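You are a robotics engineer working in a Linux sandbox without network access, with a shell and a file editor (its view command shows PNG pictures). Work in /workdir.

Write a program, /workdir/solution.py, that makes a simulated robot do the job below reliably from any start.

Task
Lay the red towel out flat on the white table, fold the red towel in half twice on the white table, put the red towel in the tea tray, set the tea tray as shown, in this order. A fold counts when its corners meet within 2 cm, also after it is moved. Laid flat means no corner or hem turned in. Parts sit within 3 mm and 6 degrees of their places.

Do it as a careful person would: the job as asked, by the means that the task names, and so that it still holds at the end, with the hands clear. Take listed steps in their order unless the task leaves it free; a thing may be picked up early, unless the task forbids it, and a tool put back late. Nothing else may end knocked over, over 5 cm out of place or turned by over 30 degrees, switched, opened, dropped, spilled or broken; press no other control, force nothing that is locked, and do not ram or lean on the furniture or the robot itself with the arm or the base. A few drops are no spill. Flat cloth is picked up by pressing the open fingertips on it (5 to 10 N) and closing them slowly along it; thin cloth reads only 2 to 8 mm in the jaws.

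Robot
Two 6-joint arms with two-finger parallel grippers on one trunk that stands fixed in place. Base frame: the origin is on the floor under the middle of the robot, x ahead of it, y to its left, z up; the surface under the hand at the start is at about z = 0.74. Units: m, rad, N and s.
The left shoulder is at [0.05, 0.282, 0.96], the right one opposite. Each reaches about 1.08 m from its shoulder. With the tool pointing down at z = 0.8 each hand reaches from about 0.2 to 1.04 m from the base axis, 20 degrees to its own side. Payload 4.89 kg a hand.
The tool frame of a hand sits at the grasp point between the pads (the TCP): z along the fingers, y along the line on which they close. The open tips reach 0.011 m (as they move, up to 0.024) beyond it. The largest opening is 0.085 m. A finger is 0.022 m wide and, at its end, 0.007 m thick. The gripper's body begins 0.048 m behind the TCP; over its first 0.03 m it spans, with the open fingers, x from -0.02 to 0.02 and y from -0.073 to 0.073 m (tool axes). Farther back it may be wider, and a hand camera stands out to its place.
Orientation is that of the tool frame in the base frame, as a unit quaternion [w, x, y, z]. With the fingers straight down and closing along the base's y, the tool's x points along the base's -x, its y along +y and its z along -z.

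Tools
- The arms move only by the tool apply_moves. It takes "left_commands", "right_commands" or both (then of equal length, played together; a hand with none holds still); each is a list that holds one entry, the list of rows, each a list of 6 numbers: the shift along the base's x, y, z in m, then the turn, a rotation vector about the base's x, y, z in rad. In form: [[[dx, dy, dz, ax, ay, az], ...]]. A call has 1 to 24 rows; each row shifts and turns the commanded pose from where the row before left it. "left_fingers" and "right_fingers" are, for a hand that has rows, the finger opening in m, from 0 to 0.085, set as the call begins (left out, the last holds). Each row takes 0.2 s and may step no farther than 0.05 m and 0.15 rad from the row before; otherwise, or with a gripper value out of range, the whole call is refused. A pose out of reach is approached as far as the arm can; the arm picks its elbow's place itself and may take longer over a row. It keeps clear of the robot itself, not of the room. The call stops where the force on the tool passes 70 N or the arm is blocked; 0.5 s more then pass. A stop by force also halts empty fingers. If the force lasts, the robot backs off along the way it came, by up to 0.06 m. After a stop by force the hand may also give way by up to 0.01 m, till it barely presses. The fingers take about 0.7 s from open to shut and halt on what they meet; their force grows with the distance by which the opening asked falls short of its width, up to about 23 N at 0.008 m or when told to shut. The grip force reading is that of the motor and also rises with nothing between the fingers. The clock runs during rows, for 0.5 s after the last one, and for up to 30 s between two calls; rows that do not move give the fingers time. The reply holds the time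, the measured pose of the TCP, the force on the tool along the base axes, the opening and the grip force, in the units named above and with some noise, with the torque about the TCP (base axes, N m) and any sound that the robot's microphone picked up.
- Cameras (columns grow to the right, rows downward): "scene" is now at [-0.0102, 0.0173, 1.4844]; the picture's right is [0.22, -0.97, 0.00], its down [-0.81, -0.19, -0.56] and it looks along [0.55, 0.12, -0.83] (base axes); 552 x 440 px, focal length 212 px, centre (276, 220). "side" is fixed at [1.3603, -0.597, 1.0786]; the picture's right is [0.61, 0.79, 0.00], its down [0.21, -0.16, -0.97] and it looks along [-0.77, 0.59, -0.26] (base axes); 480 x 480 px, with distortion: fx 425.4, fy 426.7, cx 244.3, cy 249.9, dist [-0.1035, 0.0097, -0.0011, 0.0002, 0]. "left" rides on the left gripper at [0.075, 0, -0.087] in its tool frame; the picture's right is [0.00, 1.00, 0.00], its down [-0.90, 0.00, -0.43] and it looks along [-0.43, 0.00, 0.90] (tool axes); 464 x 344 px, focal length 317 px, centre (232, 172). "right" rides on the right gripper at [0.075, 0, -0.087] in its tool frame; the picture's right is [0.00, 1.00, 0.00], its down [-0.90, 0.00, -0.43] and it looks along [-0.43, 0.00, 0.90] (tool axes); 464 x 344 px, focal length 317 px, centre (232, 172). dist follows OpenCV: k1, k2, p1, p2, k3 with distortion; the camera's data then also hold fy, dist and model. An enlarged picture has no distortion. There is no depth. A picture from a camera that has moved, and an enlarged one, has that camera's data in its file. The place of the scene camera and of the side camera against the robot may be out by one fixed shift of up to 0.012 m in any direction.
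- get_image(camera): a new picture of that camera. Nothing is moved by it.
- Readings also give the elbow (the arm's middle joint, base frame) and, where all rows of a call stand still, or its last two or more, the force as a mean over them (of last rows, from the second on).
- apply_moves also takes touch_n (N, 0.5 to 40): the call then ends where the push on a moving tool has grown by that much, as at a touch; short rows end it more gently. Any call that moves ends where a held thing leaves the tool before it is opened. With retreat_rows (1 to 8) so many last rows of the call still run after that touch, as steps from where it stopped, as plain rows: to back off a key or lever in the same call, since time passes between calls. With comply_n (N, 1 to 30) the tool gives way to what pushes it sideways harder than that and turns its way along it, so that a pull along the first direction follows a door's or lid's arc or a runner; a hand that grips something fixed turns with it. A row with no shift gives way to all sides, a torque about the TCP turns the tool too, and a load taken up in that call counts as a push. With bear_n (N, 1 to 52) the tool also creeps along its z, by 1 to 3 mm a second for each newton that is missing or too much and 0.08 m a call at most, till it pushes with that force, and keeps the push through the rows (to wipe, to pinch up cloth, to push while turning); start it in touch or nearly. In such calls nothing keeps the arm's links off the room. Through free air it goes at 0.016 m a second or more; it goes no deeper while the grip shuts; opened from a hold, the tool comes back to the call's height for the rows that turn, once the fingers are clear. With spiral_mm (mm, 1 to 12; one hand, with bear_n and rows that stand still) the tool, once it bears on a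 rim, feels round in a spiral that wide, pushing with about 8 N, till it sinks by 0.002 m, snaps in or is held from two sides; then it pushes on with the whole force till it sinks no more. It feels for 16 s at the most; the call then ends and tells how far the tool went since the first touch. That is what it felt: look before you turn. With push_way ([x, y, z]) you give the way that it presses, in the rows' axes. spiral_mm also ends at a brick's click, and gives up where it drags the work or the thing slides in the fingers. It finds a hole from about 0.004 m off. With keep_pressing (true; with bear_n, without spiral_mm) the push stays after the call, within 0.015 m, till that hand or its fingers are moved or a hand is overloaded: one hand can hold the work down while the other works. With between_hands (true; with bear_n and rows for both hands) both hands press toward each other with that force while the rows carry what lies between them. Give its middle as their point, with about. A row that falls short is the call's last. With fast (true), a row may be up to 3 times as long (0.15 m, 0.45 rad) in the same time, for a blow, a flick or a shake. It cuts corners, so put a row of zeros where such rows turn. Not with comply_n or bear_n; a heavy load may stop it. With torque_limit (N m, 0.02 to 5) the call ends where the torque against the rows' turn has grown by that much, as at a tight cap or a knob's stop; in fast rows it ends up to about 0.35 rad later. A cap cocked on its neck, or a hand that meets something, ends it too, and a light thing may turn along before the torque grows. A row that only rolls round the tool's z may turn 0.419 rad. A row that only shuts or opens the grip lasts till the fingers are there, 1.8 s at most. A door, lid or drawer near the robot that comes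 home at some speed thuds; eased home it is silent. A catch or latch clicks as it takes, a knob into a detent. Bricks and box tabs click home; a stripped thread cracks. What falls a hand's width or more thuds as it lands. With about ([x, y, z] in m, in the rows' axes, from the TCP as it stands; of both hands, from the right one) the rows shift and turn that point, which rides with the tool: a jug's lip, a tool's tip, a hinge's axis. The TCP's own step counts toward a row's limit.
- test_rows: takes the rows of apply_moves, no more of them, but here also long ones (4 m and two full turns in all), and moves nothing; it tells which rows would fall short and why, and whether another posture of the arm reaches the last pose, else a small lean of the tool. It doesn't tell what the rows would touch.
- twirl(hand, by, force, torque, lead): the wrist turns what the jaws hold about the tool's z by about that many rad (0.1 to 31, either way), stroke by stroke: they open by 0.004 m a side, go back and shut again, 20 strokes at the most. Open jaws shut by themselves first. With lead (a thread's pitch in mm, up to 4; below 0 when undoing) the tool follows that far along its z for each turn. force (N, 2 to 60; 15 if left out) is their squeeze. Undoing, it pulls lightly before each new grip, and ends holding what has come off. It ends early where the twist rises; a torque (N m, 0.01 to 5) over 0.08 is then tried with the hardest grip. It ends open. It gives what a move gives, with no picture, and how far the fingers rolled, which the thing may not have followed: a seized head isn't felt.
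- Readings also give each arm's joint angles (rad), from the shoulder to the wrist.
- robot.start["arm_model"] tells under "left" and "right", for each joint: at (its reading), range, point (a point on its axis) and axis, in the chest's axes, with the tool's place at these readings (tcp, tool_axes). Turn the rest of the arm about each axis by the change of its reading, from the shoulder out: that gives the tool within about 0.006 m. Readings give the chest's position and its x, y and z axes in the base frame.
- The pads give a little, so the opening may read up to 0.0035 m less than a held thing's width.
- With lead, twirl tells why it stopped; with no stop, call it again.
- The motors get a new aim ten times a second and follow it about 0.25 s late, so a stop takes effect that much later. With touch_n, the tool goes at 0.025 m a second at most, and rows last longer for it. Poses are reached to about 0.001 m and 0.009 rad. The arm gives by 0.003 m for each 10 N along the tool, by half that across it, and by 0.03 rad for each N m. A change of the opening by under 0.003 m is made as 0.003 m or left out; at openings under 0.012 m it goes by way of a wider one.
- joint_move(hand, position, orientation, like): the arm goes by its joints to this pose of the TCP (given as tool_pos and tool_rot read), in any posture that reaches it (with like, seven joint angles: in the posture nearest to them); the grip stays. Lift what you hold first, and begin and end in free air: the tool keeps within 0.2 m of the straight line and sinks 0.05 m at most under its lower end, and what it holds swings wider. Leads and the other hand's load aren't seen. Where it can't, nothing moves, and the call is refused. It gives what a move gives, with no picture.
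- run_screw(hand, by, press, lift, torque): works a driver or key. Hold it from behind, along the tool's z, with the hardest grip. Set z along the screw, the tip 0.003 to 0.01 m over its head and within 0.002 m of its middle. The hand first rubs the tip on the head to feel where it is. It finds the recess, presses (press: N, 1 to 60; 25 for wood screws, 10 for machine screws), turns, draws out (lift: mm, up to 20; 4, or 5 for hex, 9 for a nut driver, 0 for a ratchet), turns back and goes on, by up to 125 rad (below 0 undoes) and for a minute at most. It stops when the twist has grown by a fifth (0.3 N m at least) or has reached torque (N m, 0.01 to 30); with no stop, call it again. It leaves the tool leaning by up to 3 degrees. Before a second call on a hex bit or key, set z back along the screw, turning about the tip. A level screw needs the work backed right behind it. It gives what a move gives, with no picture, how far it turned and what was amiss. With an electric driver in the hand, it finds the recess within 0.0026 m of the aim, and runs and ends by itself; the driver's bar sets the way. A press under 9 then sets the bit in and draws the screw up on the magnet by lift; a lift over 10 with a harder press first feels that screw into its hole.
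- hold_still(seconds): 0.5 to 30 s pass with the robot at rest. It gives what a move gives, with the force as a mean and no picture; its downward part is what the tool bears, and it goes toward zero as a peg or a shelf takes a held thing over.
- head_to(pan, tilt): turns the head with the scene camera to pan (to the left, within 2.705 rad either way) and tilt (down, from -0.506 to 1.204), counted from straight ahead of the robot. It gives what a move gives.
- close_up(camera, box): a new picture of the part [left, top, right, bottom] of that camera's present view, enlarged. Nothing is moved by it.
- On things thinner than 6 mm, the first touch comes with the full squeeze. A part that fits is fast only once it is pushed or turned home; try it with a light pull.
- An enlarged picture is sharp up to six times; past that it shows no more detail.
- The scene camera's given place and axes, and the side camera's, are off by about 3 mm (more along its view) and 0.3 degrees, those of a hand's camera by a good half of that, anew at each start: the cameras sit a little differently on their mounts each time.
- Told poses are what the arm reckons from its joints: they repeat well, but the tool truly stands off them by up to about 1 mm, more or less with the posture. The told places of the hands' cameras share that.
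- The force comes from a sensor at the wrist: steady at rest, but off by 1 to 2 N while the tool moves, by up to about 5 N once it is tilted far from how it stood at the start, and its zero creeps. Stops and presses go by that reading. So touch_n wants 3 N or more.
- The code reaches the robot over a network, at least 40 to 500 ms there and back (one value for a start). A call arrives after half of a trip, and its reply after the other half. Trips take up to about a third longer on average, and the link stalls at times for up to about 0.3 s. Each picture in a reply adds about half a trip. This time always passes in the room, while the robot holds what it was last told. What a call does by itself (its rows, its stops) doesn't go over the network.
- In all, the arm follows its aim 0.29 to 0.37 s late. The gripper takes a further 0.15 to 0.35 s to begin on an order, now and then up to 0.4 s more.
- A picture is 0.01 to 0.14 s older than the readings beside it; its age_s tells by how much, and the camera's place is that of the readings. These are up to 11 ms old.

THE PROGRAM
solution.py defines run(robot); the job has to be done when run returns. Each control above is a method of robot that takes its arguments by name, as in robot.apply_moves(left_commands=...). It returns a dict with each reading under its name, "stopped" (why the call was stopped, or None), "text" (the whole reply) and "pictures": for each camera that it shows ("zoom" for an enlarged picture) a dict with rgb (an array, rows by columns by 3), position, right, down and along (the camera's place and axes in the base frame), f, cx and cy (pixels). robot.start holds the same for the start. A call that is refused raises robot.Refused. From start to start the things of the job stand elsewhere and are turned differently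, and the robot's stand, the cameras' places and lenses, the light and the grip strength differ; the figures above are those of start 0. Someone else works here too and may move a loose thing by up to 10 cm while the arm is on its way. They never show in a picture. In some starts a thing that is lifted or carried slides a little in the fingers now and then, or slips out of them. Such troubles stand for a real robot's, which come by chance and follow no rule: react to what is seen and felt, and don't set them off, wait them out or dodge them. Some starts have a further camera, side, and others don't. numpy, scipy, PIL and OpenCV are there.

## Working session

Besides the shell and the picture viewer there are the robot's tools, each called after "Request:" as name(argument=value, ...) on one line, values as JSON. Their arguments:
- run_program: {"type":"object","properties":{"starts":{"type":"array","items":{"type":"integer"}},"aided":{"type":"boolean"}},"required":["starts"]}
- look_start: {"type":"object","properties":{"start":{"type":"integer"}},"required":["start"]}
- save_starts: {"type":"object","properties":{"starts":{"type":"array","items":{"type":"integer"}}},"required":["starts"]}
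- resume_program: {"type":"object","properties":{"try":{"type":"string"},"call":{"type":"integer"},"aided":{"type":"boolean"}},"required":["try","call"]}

Start 0 reads:
time: 0.0
left_tool_pos: [0.5908, 0.2485, 1.0699]
left_tool_rot: [0.001, 0.0, 1.0, 0.0]
left_contact_force: [0.0, 0.0, 0.0]
left_moment: [0.0, 0.0, 0.0]
left_grip_width: 0.0852
left_grasp_force: 0.2
left_joint angles: [0.07, 0.131, 0.0, 1.618, 1.751, 1.571, 0.07]
left_elbow: [0.1149, 0.409, 1.3811]
right_tool_pos: [0.5386, -0.1544, 1.035]
right_tool_rot: [0.001, -0.001, 1.0, 0.0]
right_contact_force: [0.0, 0.0, 0.0]
right_moment: [0.0, 0.0, 0.0]
right_grip_width: 0.0852
right_grasp_force: 0.0
right_joint angles: [0.26, 0.124, 0.0, 1.717, 1.843, 1.571, 0.258]
right_elbow: [0.109, -0.3999, 1.3819]
chest position: [0.0001, 0.0, 0.9598]
chest axes: [[1.0, 0.0, 0.0], [0.0, 1.0, 0.0], [0.0, 0.0, 1.0]]
head pan, tilt: [0.225, 0.977]
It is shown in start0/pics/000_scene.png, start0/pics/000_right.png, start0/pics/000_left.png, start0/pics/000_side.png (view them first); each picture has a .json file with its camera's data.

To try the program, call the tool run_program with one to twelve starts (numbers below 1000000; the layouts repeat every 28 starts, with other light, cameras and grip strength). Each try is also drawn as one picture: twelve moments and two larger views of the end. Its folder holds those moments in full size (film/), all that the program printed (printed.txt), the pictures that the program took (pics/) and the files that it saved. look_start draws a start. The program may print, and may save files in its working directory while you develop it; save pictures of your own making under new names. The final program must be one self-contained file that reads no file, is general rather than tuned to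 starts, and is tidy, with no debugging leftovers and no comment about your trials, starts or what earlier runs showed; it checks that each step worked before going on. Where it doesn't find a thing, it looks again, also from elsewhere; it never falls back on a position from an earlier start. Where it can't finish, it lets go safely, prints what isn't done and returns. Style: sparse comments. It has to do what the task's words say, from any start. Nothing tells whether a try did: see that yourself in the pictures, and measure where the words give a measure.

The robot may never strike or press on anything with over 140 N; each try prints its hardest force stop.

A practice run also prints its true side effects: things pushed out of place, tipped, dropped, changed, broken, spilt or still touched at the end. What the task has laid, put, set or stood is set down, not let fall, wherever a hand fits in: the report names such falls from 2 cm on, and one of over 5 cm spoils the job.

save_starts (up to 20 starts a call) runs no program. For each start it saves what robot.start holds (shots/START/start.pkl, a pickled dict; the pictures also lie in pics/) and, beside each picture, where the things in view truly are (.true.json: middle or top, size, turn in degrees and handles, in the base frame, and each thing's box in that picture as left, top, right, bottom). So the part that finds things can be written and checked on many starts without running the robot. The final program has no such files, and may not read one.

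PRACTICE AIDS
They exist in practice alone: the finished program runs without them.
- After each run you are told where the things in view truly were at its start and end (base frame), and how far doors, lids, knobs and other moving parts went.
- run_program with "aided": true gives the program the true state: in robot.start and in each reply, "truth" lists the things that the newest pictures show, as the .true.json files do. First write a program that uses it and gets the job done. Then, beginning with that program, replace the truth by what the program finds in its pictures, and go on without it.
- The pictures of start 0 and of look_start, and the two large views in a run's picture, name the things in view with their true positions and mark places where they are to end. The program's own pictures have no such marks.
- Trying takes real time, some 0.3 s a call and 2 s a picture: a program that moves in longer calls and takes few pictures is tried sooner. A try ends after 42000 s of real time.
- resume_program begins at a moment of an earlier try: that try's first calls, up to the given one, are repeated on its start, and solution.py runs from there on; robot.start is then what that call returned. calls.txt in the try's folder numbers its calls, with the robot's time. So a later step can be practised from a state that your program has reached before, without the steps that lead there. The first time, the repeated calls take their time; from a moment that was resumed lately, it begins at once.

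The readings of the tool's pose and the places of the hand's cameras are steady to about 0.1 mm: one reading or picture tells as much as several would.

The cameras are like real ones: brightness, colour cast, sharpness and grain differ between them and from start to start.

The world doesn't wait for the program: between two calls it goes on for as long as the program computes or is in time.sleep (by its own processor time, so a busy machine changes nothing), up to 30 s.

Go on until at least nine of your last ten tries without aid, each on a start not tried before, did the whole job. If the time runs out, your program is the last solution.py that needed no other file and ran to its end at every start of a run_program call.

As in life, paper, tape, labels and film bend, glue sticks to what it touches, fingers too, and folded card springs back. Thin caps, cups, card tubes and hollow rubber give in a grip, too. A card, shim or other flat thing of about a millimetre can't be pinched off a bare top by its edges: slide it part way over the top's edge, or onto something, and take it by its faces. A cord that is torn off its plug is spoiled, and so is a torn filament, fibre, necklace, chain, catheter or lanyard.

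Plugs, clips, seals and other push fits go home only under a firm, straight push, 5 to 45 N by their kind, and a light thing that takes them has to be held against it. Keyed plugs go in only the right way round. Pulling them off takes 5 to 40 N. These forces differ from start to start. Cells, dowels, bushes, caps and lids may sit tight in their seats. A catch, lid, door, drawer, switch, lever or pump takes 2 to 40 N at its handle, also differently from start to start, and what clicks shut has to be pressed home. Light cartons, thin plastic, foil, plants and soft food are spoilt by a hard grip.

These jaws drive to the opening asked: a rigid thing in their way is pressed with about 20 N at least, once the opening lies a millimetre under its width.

```bash
cd /workdir; ls -laR . | head -50; nproc; free -g; python3 -c "import sys,numpy,scipy,cv2;print(sys.version,numpy.__version__,scipy.__version__,cv2.__version__)"; for f in start0/pics/*.json; do echo $f; cat $f; echo; done
```

```text
.:
total 16
drwxr-xr-x  4 agent agent 4096 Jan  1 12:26 .
drwxr-xr-x 22 root  root  4096 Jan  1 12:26 ..
drwxr-xr-x  2 agent agent 4096 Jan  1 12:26 pics
drwxr-xr-x  3 agent agent 4096 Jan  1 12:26 start0

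./pics:
total 8
drwxr-xr-x 2 agent agent 4096 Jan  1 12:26 .
drwxr-xr-x 4 agent agent 4096 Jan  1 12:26 ..

./start0:
total 12
drwxr-xr-x 3 agent agent 4096 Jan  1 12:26 .
drwxr-xr-x 4 agent agent 4096 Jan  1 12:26 ..
drwxr-xr-x 2 agent agent 4096 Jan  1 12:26 pics

./start0/pics:
total 1224
drwxr-xr-x 2 agent agent   4096 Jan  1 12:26 .
drwxr-xr-x 3 agent agent   4096 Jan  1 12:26 ..
-rw-r--r-- 1 agent agent    195 Jan  1  1970 000_left.json
-rw-r--r-- 1 agent agent 244935 Jan  1  1970 000_left.png
-rw-r--r-- 1 agent agent    197 Jan  1  1970 000_right.json
-rw-r--r-- 1 agent agent 207008 Jan  1  1970 000_right.png
-rw-r--r-- 1 agent agent    198 Jan  1  1970 000_scene.json
-rw-r--r-- 1 agent agent 405943 Jan  1  1970 000_scene.png
-rw-r--r-- 1 agent agent    275 Jan  1  1970 000_side.json
-rw-r--r-- 1 agent agent 360998 Jan  1  1970 000_side.png
2
               total        used        free      shared  buff/cache   available
Mem:               3           0           3           0           0           3
Swap:              0           0           0
3.13.15 (main, Aug  5 2026, 12:25:43) [GCC 15.3.0] 2.3.5 1.16.1 4.12.0
start0/pics/000_left.json
{"position": [0.5162, 0.2481, 1.1565], "right": [0.0015, 1.0, 0.0014], "down": [0.9017, -0.0019, 0.4324], "along": [0.4324, 0.0006, -0.9017], "f": 317.3, "cx": 232.0, "cy": 172.0, "age_s": 0.019}
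start0/pics/000_right.json
{"position": [0.4631, -0.1544, 1.1217], "right": [-0.0004, 1.0, 0.0018], "down": [0.9017, -0.0003, 0.4324], "along": [0.4323, 0.0018, -0.9017], "f": 317.3, "cx": 232.0, "cy": 172.0, "age_s": 0.048}
start0/pics/000_scene.json
{"position": [-0.0102, 0.0173, 1.4844], "right": [0.2232, -0.9748, 0.0], "down": [-0.8081, -0.1851, -0.5592], "along": [0.5451, 0.1248, -0.829], "f": 211.5, "cx": 276.0, "cy": 220.0, "age_s": 0.041}
start0/pics/000_side.json
{"position": [1.3603, -0.597, 1.0786], "right": [0.6082, 0.7938, 0.0], "down": [0.2062, -0.158, -0.9657], "along": [-0.7665, 0.5873, -0.2598], "f": 425.4, "cx": 244.3, "cy": 249.9, "fy": 426.7, "dist": [-0.1035, 0.0097, -0.0011, 0.0002, 0], "model": "radial", "age_s": 0.116}
```

View /workdir/start0/pics/000_scene.png

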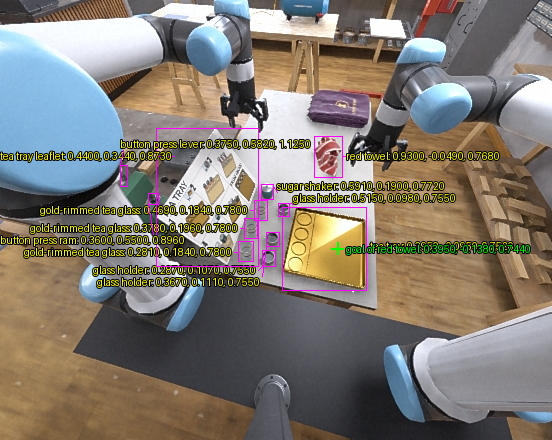

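View /workdir/start0/pics/000_right.png

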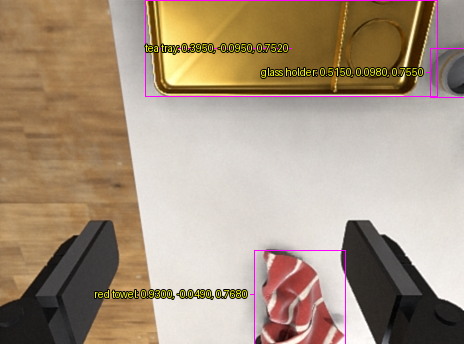

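View /workdir/start0/pics/000_left.png

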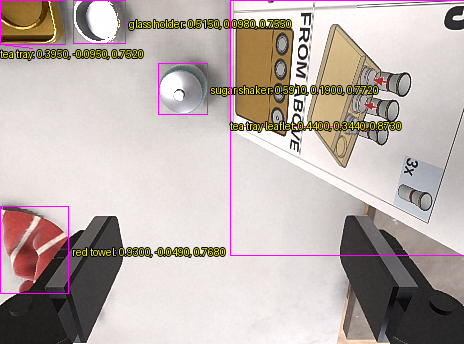

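View /workdir/start0/pics/000_side.png

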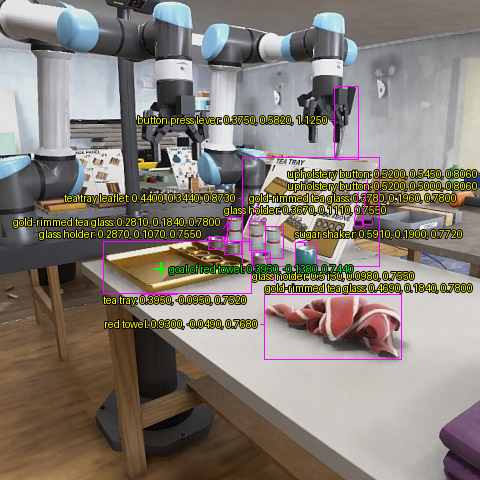

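Request:
save_starts(starts=[0,1,2,3,4,5,6,7,8,9,10,11,12,13,14,15,16,17,18,19])

```text
shots/0: start.pkl, pics/000_scene.true.json, pics/000_right.true.json, pics/000_left.true.json, pics/000_side.true.json
shots/1: start.pkl, pics/000_scene.true.json, pics/000_right.true.json, pics/000_left.true.json, pics/000_side.true.json
shots/2: start.pkl, pics/000_scene.true.json, pics/000_right.true.json, pics/000_left.true.json, pics/000_side.true.json
shots/3: start.pkl, pics/000_scene.true.json, pics/000_right.true.json, pics/000_left.true.json, pics/000_side.true.json
shots/4: start.pkl, pics/000_scene.true.json, pics/000_right.true.json, pics/000_left.true.json, pics/000_side.true.json
shots/5: start.pkl, pics/000_scene.true.json, pics/000_right.true.json, pics/000_left.true.json, pics/000_side.true.json
shots/6: start.pkl, pics/000_scene.true.json, pics/000_right.true.json, pics/000_left.true.json, pics/000_side.true.json
shots/7: start.pkl, pics/000_scene.true.json, pics/000_right.true.json, pics/000_left.true.json, pics/000_side.true.json
shots/8: start.pkl, pics/000_scene.true.json, pics/000_right.true.json, pics/000_left.true.json, pics/000_side.true.json
shots/9: start.pkl, pics/000_scene.true.json, pics/000_right.true.json, pics/000_left.true.json, pics/000_side.true.json
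shots/10: start.pkl, pics/000_scene.true.json, pics/000_right.true.json, pics/000_left.true.json, pics/000_side.true.json
shots/11: start.pkl, pics/000_scene.true.json, pics/000_right.true.json, pics/000_left.true.json, pics/000_side.true.json
shots/12: start.pkl, pics/000_scene.true.json, pics/000_right.true.json, pics/000_left.true.json, pics/000_side.true.json
shots/13: start.pkl, pics/000_scene.true.json, pics/000_right.true.json, pics/000_left.true.json, pics/000_side.true.json
shots/14: start.pkl, pics/000_scene.true.json, pics/000_right.true.json, pics/000_left.true.json, pics/000_side.true.json
shots/15: start.pkl, pics/000_scene.true.json, pics/000_right.true.json, pics/000_left.true.json, pics/000_side.true.json
shots/16: start.pkl, pics/000_scene.true.json, pics/000_right.true.json, pics/000_left.true.json, pics/000_side.true.json
shots/17: start.pkl, pics/000_scene.true.json, pics/000_right.true.json, pics/000_left.true.json, pics/000_side.true.json
shots/18: start.pkl, pics/000_scene.true.json, pics/000_right.true.json, pics/000_left.true.json, pics/000_side.true.json
shots/19: start.pkl, pics/000_scene.true.json, pics/000_right.true.json, pics/000_left.true.json, pics/000_side.true.json
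```

Request:
save_starts(starts=[20,21,22,23,24,25,26,27,28,29,30,31,32,33,34,35,56,57,58,59])

```text
shots/20: start.pkl, pics/000_scene.true.json, pics/000_right.true.json, pics/000_left.true.json, pics/000_side.true.json
shots/21: start.pkl, pics/000_scene.true.json, pics/000_right.true.json, pics/000_left.true.json, pics/000_side.true.json
shots/22: start.pkl, pics/000_scene.true.json, pics/000_right.true.json, pics/000_left.true.json, pics/000_side.true.json
shots/23: start.pkl, pics/000_scene.true.json, pics/000_right.true.json, pics/000_left.true.json, pics/000_side.true.json
shots/24: start.pkl, pics/000_scene.true.json, pics/000_right.true.json, pics/000_left.true.json, pics/000_side.true.json
shots/25: start.pkl, pics/000_scene.true.json, pics/000_right.true.json, pics/000_left.true.json, pics/000_side.true.json
shots/26: start.pkl, pics/000_scene.true.json, pics/000_right.true.json, pics/000_left.true.json, pics/000_side.true.json
shots/27: start.pkl, pics/000_scene.true.json, pics/000_right.true.json, pics/000_left.true.json, pics/000_side.true.json
shots/28: start.pkl, pics/000_scene.true.json, pics/000_right.true.json, pics/000_left.true.json, pics/000_side.true.json
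shots/29: start.pkl, pics/000_scene.true.json, pics/000_right.true.json, pics/000_left.true.json, pics/000_side.true.json
shots/30: start.pkl, pics/000_scene.true.json, pics/000_right.true.json, pics/000_left.true.json, pics/000_side.true.json
shots/31: start.pkl, pics/000_scene.true.json, pics/000_right.true.json, pics/000_left.true.json, pics/000_side.true.json
shots/32: start.pkl, pics/000_scene.true.json, pics/000_right.true.json, pics/000_left.true.json, pics/000_side.true.json
shots/33: start.pkl, pics/000_scene.true.json, pics/000_right.true.json, pics/000_left.true.json, pics/000_side.true.json
shots/34: start.pkl, pics/000_scene.true.json, pics/000_right.true.json, pics/000_left.true.json, pics/000_side.true.json
shots/35: start.pkl, pics/000_scene.true.json, pics/000_right.true.json, pics/000_left.true.json, pics/000_side.true.json
shots/56: start.pkl, pics/000_scene.true.json, pics/000_right.true.json, pics/000_left.true.json, pics/000_side.true.json
shots/57: start.pkl, pics/000_scene.true.json, pics/000_right.true.json, pics/000_left.true.json, pics/000_side.true.json
shots/58: start.pkl, pics/000_scene.true.json, pics/000_right.true.json, pics/000_left.true.json, pics/000_side.true.json
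shots/59: start.pkl, pics/000_scene.true.json, pics/000_right.true.json, pics/000_left.true.json, pics/000_side.true.json
```

```bash
cd /workdir; ls shots/0 shots/0/pics; cat shots/0/pics/000_scene.true.json; echo; python3 -c "
import pickle
d=pickle.load(open('shots/0/start.pkl','rb'))
for k,v in d.items():
    if k=='pictures':
        for c,p in v.items(): print(c,{a:(b if a!='rgb' else b.shape) for a,b in p.items()})
    else: print(k,':',v)
"
```

```text
shots/0:
pics
start.pkl

shots/0/pics:
000_left.json
000_left.png
000_left.true.json
000_right.json
000_right.png
000_right.true.json
000_scene.json
000_scene.png
000_scene.true.json
000_side.json
000_side.png
000_side.true.json
{"time_s": 0.0, "things": [{"name": "red towel", "centre": [0.93, -0.049, 0.768], "corners": [[0.776, -0.079, 0.751], [0.772, -0.105, 0.743], [1.036, -0.049, 0.741], [0.984, 0.007, 0.753]], "top_z": 0.814, "own_corners": [[0.955, -0.044, 0.741], [1.036, -0.049, 0.741], [0.87, -0.022, 0.755], [0.772, -0.105, 0.743]], "lies_open": 0.17, "box": [314, 136, 342, 177]}, {"name": "white table", "top": [0.87, 0.085, 0.74], "size": [1.32, 0.72], "yaw": 0.0}, {"name": "tea tray", "top": [0.395, -0.138, 0.744], "size": [0.28, 0.194], "yaw": 0.0}, {"name": "glass holder", "centre": [0.287, 0.107, 0.755], "size": [0.048, 0.048, 0.03], "yaw": 26.0, "tilt": 0, "foot_top_z": [0.74, 0.77], "box": [262, 250, 275, 266]}, {"name": "gold-rimmed tea glass", "centre": [0.281, 0.184, 0.78], "size": [0.05, 0.048, 0.08], "yaw": -85.0, "tilt": 0, "foot_top_z": [0.74, 0.82], "box": [238, 241, 253, 261]}, {"name": "glass holder", "centre": [0.367, 0.111, 0.755], "size": [0.048, 0.048, 0.03], "yaw": -7.0, "tilt": 0, "foot_top_z": [0.74, 0.77], "box": [266, 232, 279, 246]}, {"name": "gold-rimmed tea glass", "centre": [0.378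, 0.196, 0.78], "size": [0.05, 0.048, 0.08], "yaw": -30.0, "tilt": 0, "foot_top_z": [0.74, 0.82], "box": [244, 218, 257, 238]}, {"name": "glass holder", "centre": [0.515, 0.098, 0.755], "size": [0.048, 0.048, 0.03], "yaw": 3.0, "tilt": 0, "foot_top_z": [0.74, 0.77], "box": [278, 203, 289, 216]}, {"name": "gold-rimmed tea glass", "centre": [0.469, 0.184, 0.78], "size": [0.05, 0.048, 0.08], "yaw": 67.0, "tilt": 0, "foot_top_z": [0.74, 0.82], "box": [254, 200, 267, 220]}, {"name": "sugar shaker", "centre": [0.591, 0.19, 0.772], "size": [0.056, 0.056, 0.064], "yaw": -4.0, "tilt": 0, "foot_top_z": [0.74, 0.804], "box": [261, 184, 273, 199]}, {"name": "tea tray leaflet", "centre": [0.44, 0.344, 0.873], "size": [0.42, 0.193, 0.265], "yaw": 0.0, "tilt": 0, "foot_top_z": [0.74, 1.005], "box": [156, 128, 258, 266]}, {"name": "tea tray", "centre": [0.395, -0.095, 0.752], "size": [0.29, 0.29, 0.024], "yaw": 0.0, "tilt": 0, "foot_top_z": [0.74, 0.764], "box": [282, 207, 366, 290]}, {"name": "upholstery button", "centre": [0.52, 0.5, 0.806], "size": [0.028, 0.028, 0.012], "yaw": 90.0, "tilt": 0, "foot_top_z": [0.8, 0.812]}, {"name": "button press lever", "centre": [0.375, 0.582, 1.125], "handles": [[0.391, 0.582, 1.194]], "moves": "turns", "axis": [0.0, 1.0, 0.0], "pivot": [0.34, 0.582, 0.975], "now": -0.0, "shut_open": [0.0, 80.0], "box": [120, 165, 127, 186]}, {"name": "upholstery button", "centre": [0.52, 0.545, 0.806], "size": [0.028, 0.028, 0.012], "yaw": 90.0, "tilt": 0, "foot_top_z": [0.8, 0.812]}, {"name": "button press ram", "centre": [0.36, 0.55, 0.896], "moves": "slides", "axis": [0.0, 0.0, -1.0], "now": 0.0, "shut_open": [0.0, 0.042], "box": [148, 193, 158, 204]}]}
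stopped : None
text : time: 0.0
left_tool_pos: [0.5908, 0.2485, 1.0699]
left_tool_rot: [0.001, 0.0, 1.0, 0.0]
left_contact_force: [0.0, 0.0, 0.0]
left_moment: [0.0, 0.0, 0.0]
left_grip_width: 0.0852
left_grasp_force: 0.2
left_joint angles: [0.07, 0.131, 0.0, 1.618, 1.751, 1.571, 0.07]
left_elbow: [0.1149, 0.409, 1.3811]
right_tool_pos: [0.5386, -0.1544, 1.035]
right_tool_rot: [0.001, -0.001, 1.0, 0.0]
right_contact_force: [0.0, 0.0, 0.0]
right_moment: [0.0, 0.0, 0.0]
right_grip_width: 0.0852
right_grasp_force: 0.0
right_joint angles: [0.26, 0.124, 0.0, 1.717, 1.843, 1.571, 0.258]
right_elbow: [0.109, -0.3999, 1.3819]
chest position: [0.0001, 0.0, 0.9598]
chest axes: [[1.0, 0.0, 0.0], [0.0, 1.0, 0.0], [0.0, 0.0, 1.0]]
head pan, tilt: [0.225, 0.977]
time : 0.0
left_tool_pos : [0.5908, 0.2485, 1.0699]
left_tool_rot : [0.001, 0.0, 1.0, 0.0]
left_contact_force : [0.0, 0.0, 0.0]
left_moment : [0.0, 0.0, 0.0]
left_grip_width : 0.0852
left_grasp_force : 0.2
left_joint angles : [0.07, 0.131, 0.0, 1.618, 1.751, 1.571, 0.07]
left_elbow : [0.1149, 0.409, 1.3811]
right_tool_pos : [0.5386, -0.1544, 1.035]
right_tool_rot : [0.001, -0.001, 1.0, 0.0]
right_contact_force : [0.0, 0.0, 0.0]
right_moment : [0.0, 0.0, 0.0]
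right_grip_width : 0.0852
right_grasp_force : 0.0
right_joint angles : [0.26, 0.124, 0.0, 1.717, 1.843, 1.571, 0.258]
right_elbow : [0.109, -0.3999, 1.3819]
chest position : [0.0001, 0.0, 0.9598]
chest axes : [[1.0, 0.0, 0.0], [0.0, 1.0, 0.0], [0.0, 0.0, 1.0]]
head pan, tilt : [0.225, 0.977]
scene {'position': array([-0.0102,  0.0173,  1.4844]), 'right': array([ 0.2232, -0.9748,  0.    ]), 'down': array([-0.8081, -0.1851, -0.5592]), 'along': array([ 0.5451,  0.1248, -0.829 ]), 'f': 211.5, 'cx': 276.0, 'cy': 220.0, 'age_s': 0.041, 'rgb': (440, 552, 3)}
right {'position': array([ 0.4631, -0.1544,  1.1217]), 'right': array([-4.0e-04,  1.0e+00,  1.8e-03]), 'down': array([ 9.017e-01, -3.000e-04,  4.324e-01]), 'along': array([ 0.4323,  0.0018, -0.9017]), 'f': 317.3, 'cx': 232.0, 'cy': 172.0, 'age_s': 0.048, 'rgb': (344, 464, 3)}
left {'position': array([0.5162, 0.2481, 1.1565]), 'right': array([0.0015, 1.    , 0.0014]), 'down': array([ 0.9017, -0.0019,  0.4324]), 'along': array([ 4.324e-01,  6.000e-04, -9.017e-01]), 'f': 317.3, 'cx': 232.0, 'cy': 172.0, 'age_s': 0.019, 'rgb': (344, 464, 3)}
side {'position': array([ 1.3603, -0.597 ,  1.0786]), 'right': array([0.6082, 0.7938, 0.    ]), 'down': array([ 0.2062, -0.158 , -0.9657]), 'along': array([-0.7665,  0.5873, -0.2598]), 'f': 425.4, 'cx': 244.3, 'cy': 249.9, 'fy': 426.7, 'dist': array([-0.1035,  0.0097, -0.0011,  0.0002,  0.    ]), 'model': 'radial', 'age_s': 0.116, 'rgb': (480, 480, 3)}
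arm_model : {'left': {'at': [0.06946, 0.13073, 0.0, 1.61844, 1.75022, 1.57027, 0.06946], 'range': [[-2.96706, 2.96706], [-1.65806, 1.95477], [0.0, 0.0], [0.03491, 2.86234], [-1.15192, 4.76475], [-2.96706, 2.96706], [-3.05433, 3.05433]], 'point': [[0.06, 0.42, 0.0], [0.0504, 0.2823, 0.0], [0.0504, 0.2823, 0.0], [0.1148, 0.4092, 0.4214], [0.4996, 0.3824, 0.3519], [0.4908, 0.2557, 0.3519], [0.5907, 0.2487, 0.252]], 'axis': [[0.0, 0.0, -1.0], [0.0695, 0.9976, 0.0], [0.0, 0.0, 0.0], [0.0695, 0.9976, 0.0], [-0.0695, -0.9976, 0.0], [0.9976, -0.0695, 0.0011], [-0.0011, 0.0006, 1.0]], 'slides': [False, False, False, False, False, False, False], 'tcp': [0.5908, 0.2486, 0.1099], 'tool_axes': [[-1.0, 0.0001, -0.0011], [0.0001, 1.0, -0.0006], [0.0011, -0.0006, -1.0]]}, 'right': {'at': [0.2597, 0.12409, 0.0, 1.71723, 1.84237, 1.57149, 0.25813], 'range': [[-2.96706, 2.96706], [-1.65806, 1.95477], [0.0, 0.0], [0.03491, 2.86234], [-1.15192, 4.76475], [-2.96706, 2.96706], [-3.05433, 3.05433]], 'point': [[0.06, -0.42, 0.0], [0.0246, -0.2866, 0.0], [0.0246, -0.2866, 0.0], [0.1091, -0.3997, 0.4217], [0.4742, -0.3028, 0.3169], [0.4416, -0.18, 0.3169], [0.5383, -0.1544, 0.217]], 'axis': [[0.0, 0.0, 1.0], [-0.2567, 0.9665, 0.0], [0.0, 0.0, 0.0], [-0.2567, 0.9665, 0.0], [0.2567, -0.9665, 0.0], [-0.9665, -0.2567, -0.0009], [0.0011, -0.0004, -1.0]], 'slides': [False, False, False, False, False, False, False], 'tcp': [0.5385, -0.1544, 0.075], 'tool_axes': [[-1.0, -0.0015, -0.0011], [-0.0015, 1.0, -0.0004], [0.0011, -0.0004, -1.0]]}}
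```

```bash
cd /workdir; cat > summ.py <<'E'
import json,glob,pickle,numpy as np
for s in sorted(int(p.split('/')[1]) for p in glob.glob('shots/*')):
    d=pickle.load(open(f'shots/{s}/start.pkl','rb'))
    t=json.load(open(f'shots/{s}/pics/000_scene.true.json'))['things']
    print('==',s,'cams',list(d['pictures']),'chest',d['chest position'],'head',d['head pan, tilt'],'f',d['pictures']['scene']['f'],d['pictures']['left']['f'], d['pictures']['scene']['rgb'].shape, d['pictures']['left']['rgb'].shape, 'dist' in d['pictures']['scene'],'dist' in d['pictures']['left'])
    for x in t:
        n=x['name']
        if n=='red towel': print('  ',n,x['centre'],x['top_z'],x['lies_open'],x['own_corners'])
        elif 'top' in x: print('  ',n,'top',x['top'],x['size'],x['yaw'])
        elif 'press' in n or 'button' in n: pass
        else: print('  ',n,x['centre'],x.get('size'),x.get('yaw'))
E
python3 summ.py | head -150
```

```text
== 0 cams ['scene', 'right', 'left', 'side'] chest [0.0001, 0.0, 0.9598] head [0.225, 0.977] f 211.5 317.3 (440, 552, 3) (344, 464, 3) False False
   red towel [0.93, -0.049, 0.768] 0.814 0.17 [[0.955, -0.044, 0.741], [1.036, -0.049, 0.741], [0.87, -0.022, 0.755], [0.772, -0.105, 0.743]]
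   white table top [0.87, 0.085, 0.74] [1.32, 0.72] 0.0
   tea tray top [0.395, -0.138, 0.744] [0.28, 0.194] 0.0
   glass holder [0.287, 0.107, 0.755] [0.048, 0.048, 0.03] 26.0
   gold-rimmed tea glass [0.281, 0.184, 0.78] [0.05, 0.048, 0.08] -85.0
   glass holder [0.367, 0.111, 0.755] [0.048, 0.048, 0.03] -7.0
   gold-rimmed tea glass [0.378, 0.196, 0.78] [0.05, 0.048, 0.08] -30.0
   glass holder [0.515, 0.098, 0.755] [0.048, 0.048, 0.03] 3.0
   gold-rimmed tea glass [0.469, 0.184, 0.78] [0.05, 0.048, 0.08] 67.0
   sugar shaker [0.591, 0.19, 0.772] [0.056, 0.056, 0.064] -4.0
   tea tray leaflet [0.44, 0.344, 0.873] [0.42, 0.193, 0.265] 0.0
   tea tray [0.395, -0.095, 0.752] [0.29, 0.29, 0.024] 0.0
== 1 cams ['scene', 'right', 'left', 'side'] chest [-0.0, -0.0, 0.96] head [0.278, 0.995] f 263.4 317.3 (440, 552, 3) (344, 464, 3) False False
   red towel [0.93, -0.049, 0.768] 0.814 0.17 [[0.955, -0.044, 0.741], [1.036, -0.049, 0.741], [0.87, -0.022, 0.755], [0.772, -0.105, 0.743]]
   white table top [0.87, 0.085, 0.74] [1.32, 0.72] 0.0
   tea tray top [0.395, -0.138, 0.744] [0.28, 0.194] 0.0
   glass holder [0.262, 0.101, 0.755] [0.048, 0.048, 0.03] 26.0
   gold-rimmed tea glass [0.239, 0.189, 0.78] [0.05, 0.048, 0.08] -7.0
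   glass holder [0.365, 0.111, 0.755] [0.048, 0.048, 0.03] 13.0
   gold-rimmed tea glass [0.326, 0.189, 0.78] [0.05, 0.048, 0.08] -16.0
   glass holder [0.444, 0.099, 0.755] [0.048, 0.048, 0.03] 1.0
   gold-rimmed tea glass [0.447, 0.189, 0.78] [0.05, 0.048, 0.08] 50.0
   sugar shaker [0.519, 0.099, 0.772] [0.056, 0.056, 0.064] -3.0
   tea tray leaflet [0.44, 0.344, 0.873] [0.42, 0.193, 0.265] 0.0
   tea tray [0.395, -0.095, 0.752] [0.29, 0.29, 0.024] 0.0
   fixings tray [0.66, 0.57, 0.82] [0.2, 0.13, 0.04] 90.0
   hex nut [0.641, 0.582, 0.809] [0.022, 0.022, 0.01] 91.0
== 2 cams ['scene', 'right', 'left', 'side'] chest [-0.0, 0.0, 0.9601] head [-0.038, 0.974] f 249.3 317.3 (440, 552, 3) (344, 464, 3) False False
   red towel [0.93, -0.099, 0.768] 0.814 0.17 [[0.955, -0.094, 0.741], [1.036, -0.099, 0.741], [0.87, -0.072, 0.755], [0.772, -0.155, 0.743]]
   white table top [0.87, 0.035, 0.74] [1.32, 0.72] 0.0
   tea tray top [0.395, -0.188, 0.744] [0.28, 0.194] 0.0
   glass holder [0.251, 0.057, 0.755] [0.048, 0.048, 0.03] -169.0
   gold-rimmed tea glass [0.256, 0.137, 0.78] [0.05, 0.048, 0.08] 135.0
   glass holder [0.344, 0.059, 0.755] [0.048, 0.048, 0.03] -13.0
   gold-rimmed tea glass [0.34, 0.137, 0.78] [0.05, 0.048, 0.08] -141.0
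   glass holder [0.415, 0.14, 0.755] [0.048, 0.048, 0.03] -179.0
   gold-rimmed tea glass [0.523, 0.148, 0.78] [0.05, 0.048, 0.08] -92.0
   sugar shaker [0.516, 0.071, 0.772] [0.056, 0.056, 0.064] 171.0
   hex nut [0.686, 0.458, 0.809] [0.022, 0.022, 0.01] 93.0
   hex nut [0.642, 0.46, 0.809] [0.022, 0.022, 0.01] 89.0
   hex nut [0.686, 0.495, 0.809] [0.022, 0.022, 0.01] 92.0
   hex nut [0.64, 0.493, 0.809] [0.022, 0.022, 0.01] 90.0
   fixings tray [0.66, 0.52, 0.82] [0.2, 0.13, 0.04] 90.0
   hex nut [0.685, 0.53, 0.809] [0.022, 0.022, 0.01] 92.0
== 3 cams ['scene', 'right', 'left', 'side'] chest [0.0, 0.0001, 0.96] head [0.236, 0.976] f 234.6 317.3 (440, 552, 3) (344, 464, 3) False False
   red towel [0.93, -0.049, 0.768] 0.814 0.17 [[0.955, -0.044, 0.741], [1.036, -0.049, 0.741], [0.87, -0.022, 0.755], [0.772, -0.105, 0.743]]
   white table top [0.87, 0.085, 0.74] [1.32, 0.72] 0.0
   tea tray top [0.395, -0.138, 0.744] [0.28, 0.194] 0.0
   glass holder [0.258, 0.108, 0.755] [0.048, 0.048, 0.03] 6.0
   gold-rimmed tea glass [0.267, 0.186, 0.78] [0.05, 0.048, 0.08] 19.0
   glass holder [0.345, 0.126, 0.755] [0.048, 0.048, 0.03] -89.0
   gold-rimmed tea glass [0.366, 0.192, 0.78] [0.05, 0.048, 0.08] 1.0
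   glass holder [0.462, 0.113, 0.755] [0.048, 0.048, 0.03] -5.0
   gold-rimmed tea glass [0.496, 0.181, 0.78] [0.05, 0.048, 0.08] -5.0
   sugar shaker [0.633, 0.188, 0.772] [0.056, 0.056, 0.064] 1.0
   hex nut [0.686, 0.508, 0.809] [0.022, 0.022, 0.01] 93.0
   hex nut [0.642, 0.51, 0.809] [0.022, 0.022, 0.01] 89.0
   tea tray leaflet [0.435, 0.338, 0.873] [0.42, 0.193, 0.265] -1.0
   hex nut [0.64, 0.543, 0.809] [0.022, 0.022, 0.01] 90.0
   hex nut [0.686, 0.545, 0.809] [0.022, 0.022, 0.01] 92.0
== 4 cams ['scene', 'right', 'left', 'side'] chest [0.0, 0.0, 0.9601] head [0.133, 0.956] f 267.6 317.3 (440, 552, 3) (344, 464, 3) False False
   red towel [0.93, -0.049, 0.768] 0.814 0.17 [[0.955, -0.044, 0.741], [1.036, -0.049, 0.741], [0.87, -0.022, 0.755], [0.772, -0.105, 0.743]]
   white table top [0.87, 0.085, 0.74] [1.32, 0.72] 0.0
   tea tray top [0.395, -0.138, 0.744] [0.28, 0.194] 0.0
   glass holder [0.259, 0.127, 0.755] [0.048, 0.048, 0.03] 7.0
   gold-rimmed tea glass [0.287, 0.202, 0.78] [0.05, 0.048, 0.08] -10.0
   glass holder [0.34, 0.102, 0.755] [0.048, 0.048, 0.03] -13.0
   gold-rimmed tea glass [0.358, 0.189, 0.78] [0.05, 0.048, 0.08] 3.0
   glass holder [0.424, 0.106, 0.755] [0.048, 0.048, 0.03] -176.0
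   gold-rimmed tea glass [0.435, 0.177, 0.78] [0.05, 0.048, 0.08] -6.0
   sugar shaker [0.518, 0.16, 0.772] [0.056, 0.056, 0.064] -59.0
   hex nut [0.686, 0.508, 0.809] [0.022, 0.022, 0.01] 93.0
   hex nut [0.642, 0.51, 0.809] [0.022, 0.022, 0.01] 89.0
   hex nut [0.686, 0.545, 0.809] [0.022, 0.022, 0.01] 92.0
   hex nut [0.64, 0.543, 0.809] [0.022, 0.022, 0.01] 90.0
   fixings tray [0.66, 0.57, 0.82] [0.2, 0.13, 0.04] 90.0
   hex nut [0.685, 0.58, 0.809] [0.022, 0.022, 0.01] 92.0
== 5 cams ['scene', 'right', 'left', 'side'] chest [-0.0002, -0.0001, 0.9599] head [0.236, 0.979] f 232.2 317.3 (440, 552, 3) (344, 464, 3) False False
   red towel [0.93, -0.049, 0.768] 0.814 0.17 [[0.955, -0.044, 0.741], [1.036, -0.049, 0.741], [0.87, -0.022, 0.755], [0.772, -0.105, 0.743]]
   white table top [0.87, 0.085, 0.74] [1.32, 0.72] 0.0
   tea tray top [0.395, -0.138, 0.744] [0.28, 0.194] 0.0
   glass holder [0.27, 0.093, 0.755] [0.048, 0.048, 0.03] 5.0
   gold-rimmed tea glass [0.27, 0.175, 0.78] [0.05, 0.048, 0.08] 3.0
   glass holder [0.34, 0.094, 0.755] [0.048, 0.048, 0.03] -6.0
   gold-rimmed tea glass [0.337, 0.177, 0.78] [0.05, 0.048, 0.08] 0.0
   glass holder [0.439, 0.102, 0.755] [0.048, 0.048, 0.03] 10.0
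   gold-rimmed tea glass [0.432, 0.18, 0.78] [0.05, 0.048, 0.08] -2.0
   sugar shaker [0.519, 0.156, 0.772] [0.056, 0.056, 0.064] -8.0
   tea tray leaflet [0.432, 0.341, 0.873] [0.42, 0.193, 0.265] -1.0
   fixings tray [0.66, 0.57, 0.82] [0.2, 0.13, 0.04] 90.0
== 6 cams ['scene', 'right', 'left', 'side'] chest [-0.0001, 0.0001, 0.9599] head [0.045, 0.951] f 239.1 317.3 (440, 552, 3) (344, 464, 3) False False
   red towel [0.93, -0.099, 0.768] 0.814 0.17 [[0.955, -0.094, 0.741], [1.036, -0.099, 0.741], [0.87, -0.072, 0.755], [0.772, -0.155, 0.743]]
   white table top [0.87, 0.035, 0.74] [1.32, 0.72] 0.0
   tea tray top [0.395, -0.188, 0.744] [0.28, 0.194] 0.0
   glass holder [0.245, 0.059, 0.755] [0.048, 0.048, 0.03] -5.0
   gold-rimmed tea glass [0.253, 0.128, 0.78] [0.05, 0.048, 0.08] -179.0
   glass holder [0.334, 0.047, 0.755] [0.048, 0.048, 0.03] -3.0
   gold-rimmed tea glass [0.345, 0.126, 0.78] [0.05, 0.048, 0.08] 7.0
   glass holder [0.539, 0.046, 0.755] [0.048, 0.048, 0.03] 118.0
   gold-rimmed tea glass [0.43, 0.078, 0.78] [0.05, 0.048, 0.08] 7.0
   sugar shaker [0.542, 0.131, 0.772] [0.056, 0.056, 0.064] 49.0
   tea tray leaflet [0.44, 0.298, 0.873] [0.42, 0.193, 0.265] -1.0
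   tea tray [0.395, -0.145, 0.752] [0.29, 0.29, 0.024] 0.0
== 7 cams ['scene', 'right', 'left', 'side'] chest [-0.0003, -0.0, 0.96] head [0.187, 0.965] f 283.7 317.3 (440, 552, 3) (344, 464, 3) False False
   red towel [0.93, -0.049, 0.768] 0.814 0.17 [[0.955, -0.044, 0.741], [1.036, -0.049, 0.741], [0.87, -0.022, 0.755], [0.772, -0.105, 0.743]]
   white table top [0.87, 0.085, 0.74] [1.32, 0.72] 0.0
   tea tray top [0.395, -0.138, 0.744] [0.28, 0.194] 0.0
   glass holder [0.27, 0.108, 0.755] [0.048, 0.048, 0.03] -5.0
   gold-rimmed tea glass [0.291, 0.201, 0.78] [0.05, 0.048, 0.08] 174.0
   glass holder [0.357, 0.097, 0.755] [0.048, 0.048, 0.03] -4.0
   gold-rimmed tea glass [0.365, 0.189, 0.78] [0.05, 0.048, 0.08] -7.0
   glass holder [0.575, 0.187, 0.755] [0.048, 0.048, 0.03] -59.0
   gold-rimmed tea glass [0.446, 0.154, 0.78] [0.05, 0.048, 0.08] 138.0
   sugar shaker [0.541, 0.106, 0.772] [0.056, 0.056, 0.064] 3.0
   tea tray leaflet [0.44, 0.344, 0.873] [0.42, 0.193, 0.265] 0.0
   hex nut [0.64, 0.543, 0.809] [0.022, 0.022, 0.01] 90.0
   hex nut [0.686, 0.545, 0.809] [0.022, 0.022, 0.01] 92.0
   fixings tray [0.66, 0.57, 0.82] [0.2, 0.13, 0.04] 90.0
== 8 cams ['scene', 'right', 'left', 'side'] chest [-0.0, 0.0001, 0.96] head [0.12, 0.962] f 257.2 317.3 (440, 552, 3) (344, 464, 3) False False
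   red towel [0.93, -0.049, 0.768] 0.814 0.17 [[0.955, -0.044, 0.741], [1.036, -0.049, 0.741], [0.87, -0.022, 0.755], [0.772, -0.105, 0.743]]
   white table top [0.87, 0.085, 0.74] [1.32, 0.72] 0.0
   tea tray top [0.395, -0.138, 0.744] [0.28, 0.194] 0.0
   glass holder [0.256, 0.097, 0.755] [0.048, 0.048, 0.03] 16.0
   gold-rimmed tea glass [0.291, 0.177, 0.78] [0.05, 0.048, 0.08] 1.0
   glass holder [0.357, 0.107, 0.755] [0.048, 0.048, 0.03] -4.0
   gold-rimmed tea glass [0.367, 0.192, 0.78] [0.05, 0.048, 0.08] -4.0
   glass holder [0.442, 0.113, 0.755] [0.048, 0.048, 0.03] 164.0
   gold-rimmed tea glass [0.507, 0.193, 0.78] [0.05, 0.048, 0.08] 142.0
   sugar shaker [0.605, 0.191, 0.772] [0.056, 0.056, 0.064] 1.0
   tea tray leaflet [0.44, 0.344, 0.873] [0.42, 0.193, 0.265] 0.0
   tea tray [0.395, -0.095, 0.752] [0.29, 0.29, 0.024] 0.0
   fixings tray [0.66, 0.57, 0.82] [0.2, 0.13, 0.04] 90.0
== 9 cams ['scene', 'right', 'left', 'side'] chest [-0.0001, -0.0001, 0.9601] head [0.033, 0.942] f 220.5 317.3 (440, 552, 3) (344, 464, 3) False False
   red towel [0.93, -0.099, 0.768] 0.814 0.17 [[0.955, -0.094, 0.741], [1.036, -0.099, 0.741], [0.87, -0.072, 0.755], [0.772, -0.155, 0.743]]
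   white table top [0.87, 0.035, 0.74] [1.32, 0.72] 0.0
   tea tray top [0.395, -0.188, 0.744] [0.28, 0.194] 0.0
   glass holder [0.273, 0.043, 0.755] [0.048, 0.048, 0.03] 1.0
   gold-rimmed tea glass [0.544, 0.14, 0.78] [0.05, 0.048, 0.08] 153.0
   glass holder [0.271, 0.129, 0.755] [0.048, 0.048, 0.03] -1.0
   gold-rimmed tea glass [0.391, 0.078, 0.762] [0.05, 0.048, 0.08] 13.0
   glass holder [0.449, 0.065, 0.755] [0.048, 0.048, 0.03] 106.0
   gold-rimmed tea glass [0.448, 0.141, 0.781] [0.05, 0.048, 0.08] 13.0
   sugar shaker [0.547, 0.061, 0.772] [0.056, 0.056, 0.064] -1.0
   tea tray leaflet [0.502, 0.335, 0.875] [0.42, 0.193, 0.265] 29.0
   tea tray [0.395, -0.145, 0.752] [0.29, 0.29, 0.024] 0.0
   fixings tray [0.662, 0.524, 0.82] [0.2, 0.13, 0.04] 90.0
== 10 cams ['scene', 'right', 'left', 'side'] chest [0.0002, -0.0001, 0.9599] head [0.059, 0.991] f 239.2 317.3 (440, 552, 3) (344, 464, 3) False False
   red towel [0.93, -0.049, 0.768] 0.814 0.17 [[0.955, -0.044, 0.741], [1.036, -0.049, 0.741], [0.87, -0.022, 0.755], [0.772, -0.105, 0.743]]
   white table top [0.87, 0.085, 0.74] [1.32, 0.72] 0.0Traceback (most recent call last):
  File "/workdir/summ.py", line 11, in <module>
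    else: print('  ',n,x['centre'],x.get('size'),x.get('yaw'))
          ~~~~~^^^^^^^^^^^^^^^^^^^^^^^^^^^^^^^^^^^^^^^^^^^^^^^
BrokenPipeError: [Errno 32] Broken pipe
```

```bash
cd /workdir; mkdir -p v; cat > mont.py <<'E'
import sys,cv2,numpy as np
def mont(ims,cols,out,w=None):
    h=max(i.shape[0] for i in ims); W=max(i.shape[1] for i in ims)
    rows=(len(ims)+cols-1)//cols
    M=np.zeros((rows*h,cols*W,3),np.uint8)
    for k,i in enumerate(ims):
        M[k//cols*h:k//cols*h+i.shape[0],k%cols*W:k%cols*W+i.shape[1]]=i
    if w: M=cv2.resize(M,(w,int(M.shape[0]*w/M.shape[1])),interpolation=cv2.INTER_AREA)
    cv2.imwrite(out,M)
if __name__=='__main__':
    out=sys.argv[1]; cols=int(sys.argv[2]); ims=[]
    for f in sys.argv[3:]:
        i=cv2.imread(f); cv2.putText(i,f[-28:],(3,14),0,0.5,(0,255,255),1); ims.append(i)
    mont(ims,cols,out)
E
python3 mont.py v/m1.png 3 $(for s in 0 1 2 3 4 5 6 7 8; do echo shots/$s/pics/000_scene.png; done)
python3 mont.py v/m2.png 3 $(for s in 0 1 2 3 4 5 6 7 8; do echo shots/$s/pics/000_side.png; done)
```

```text
(no output)
```

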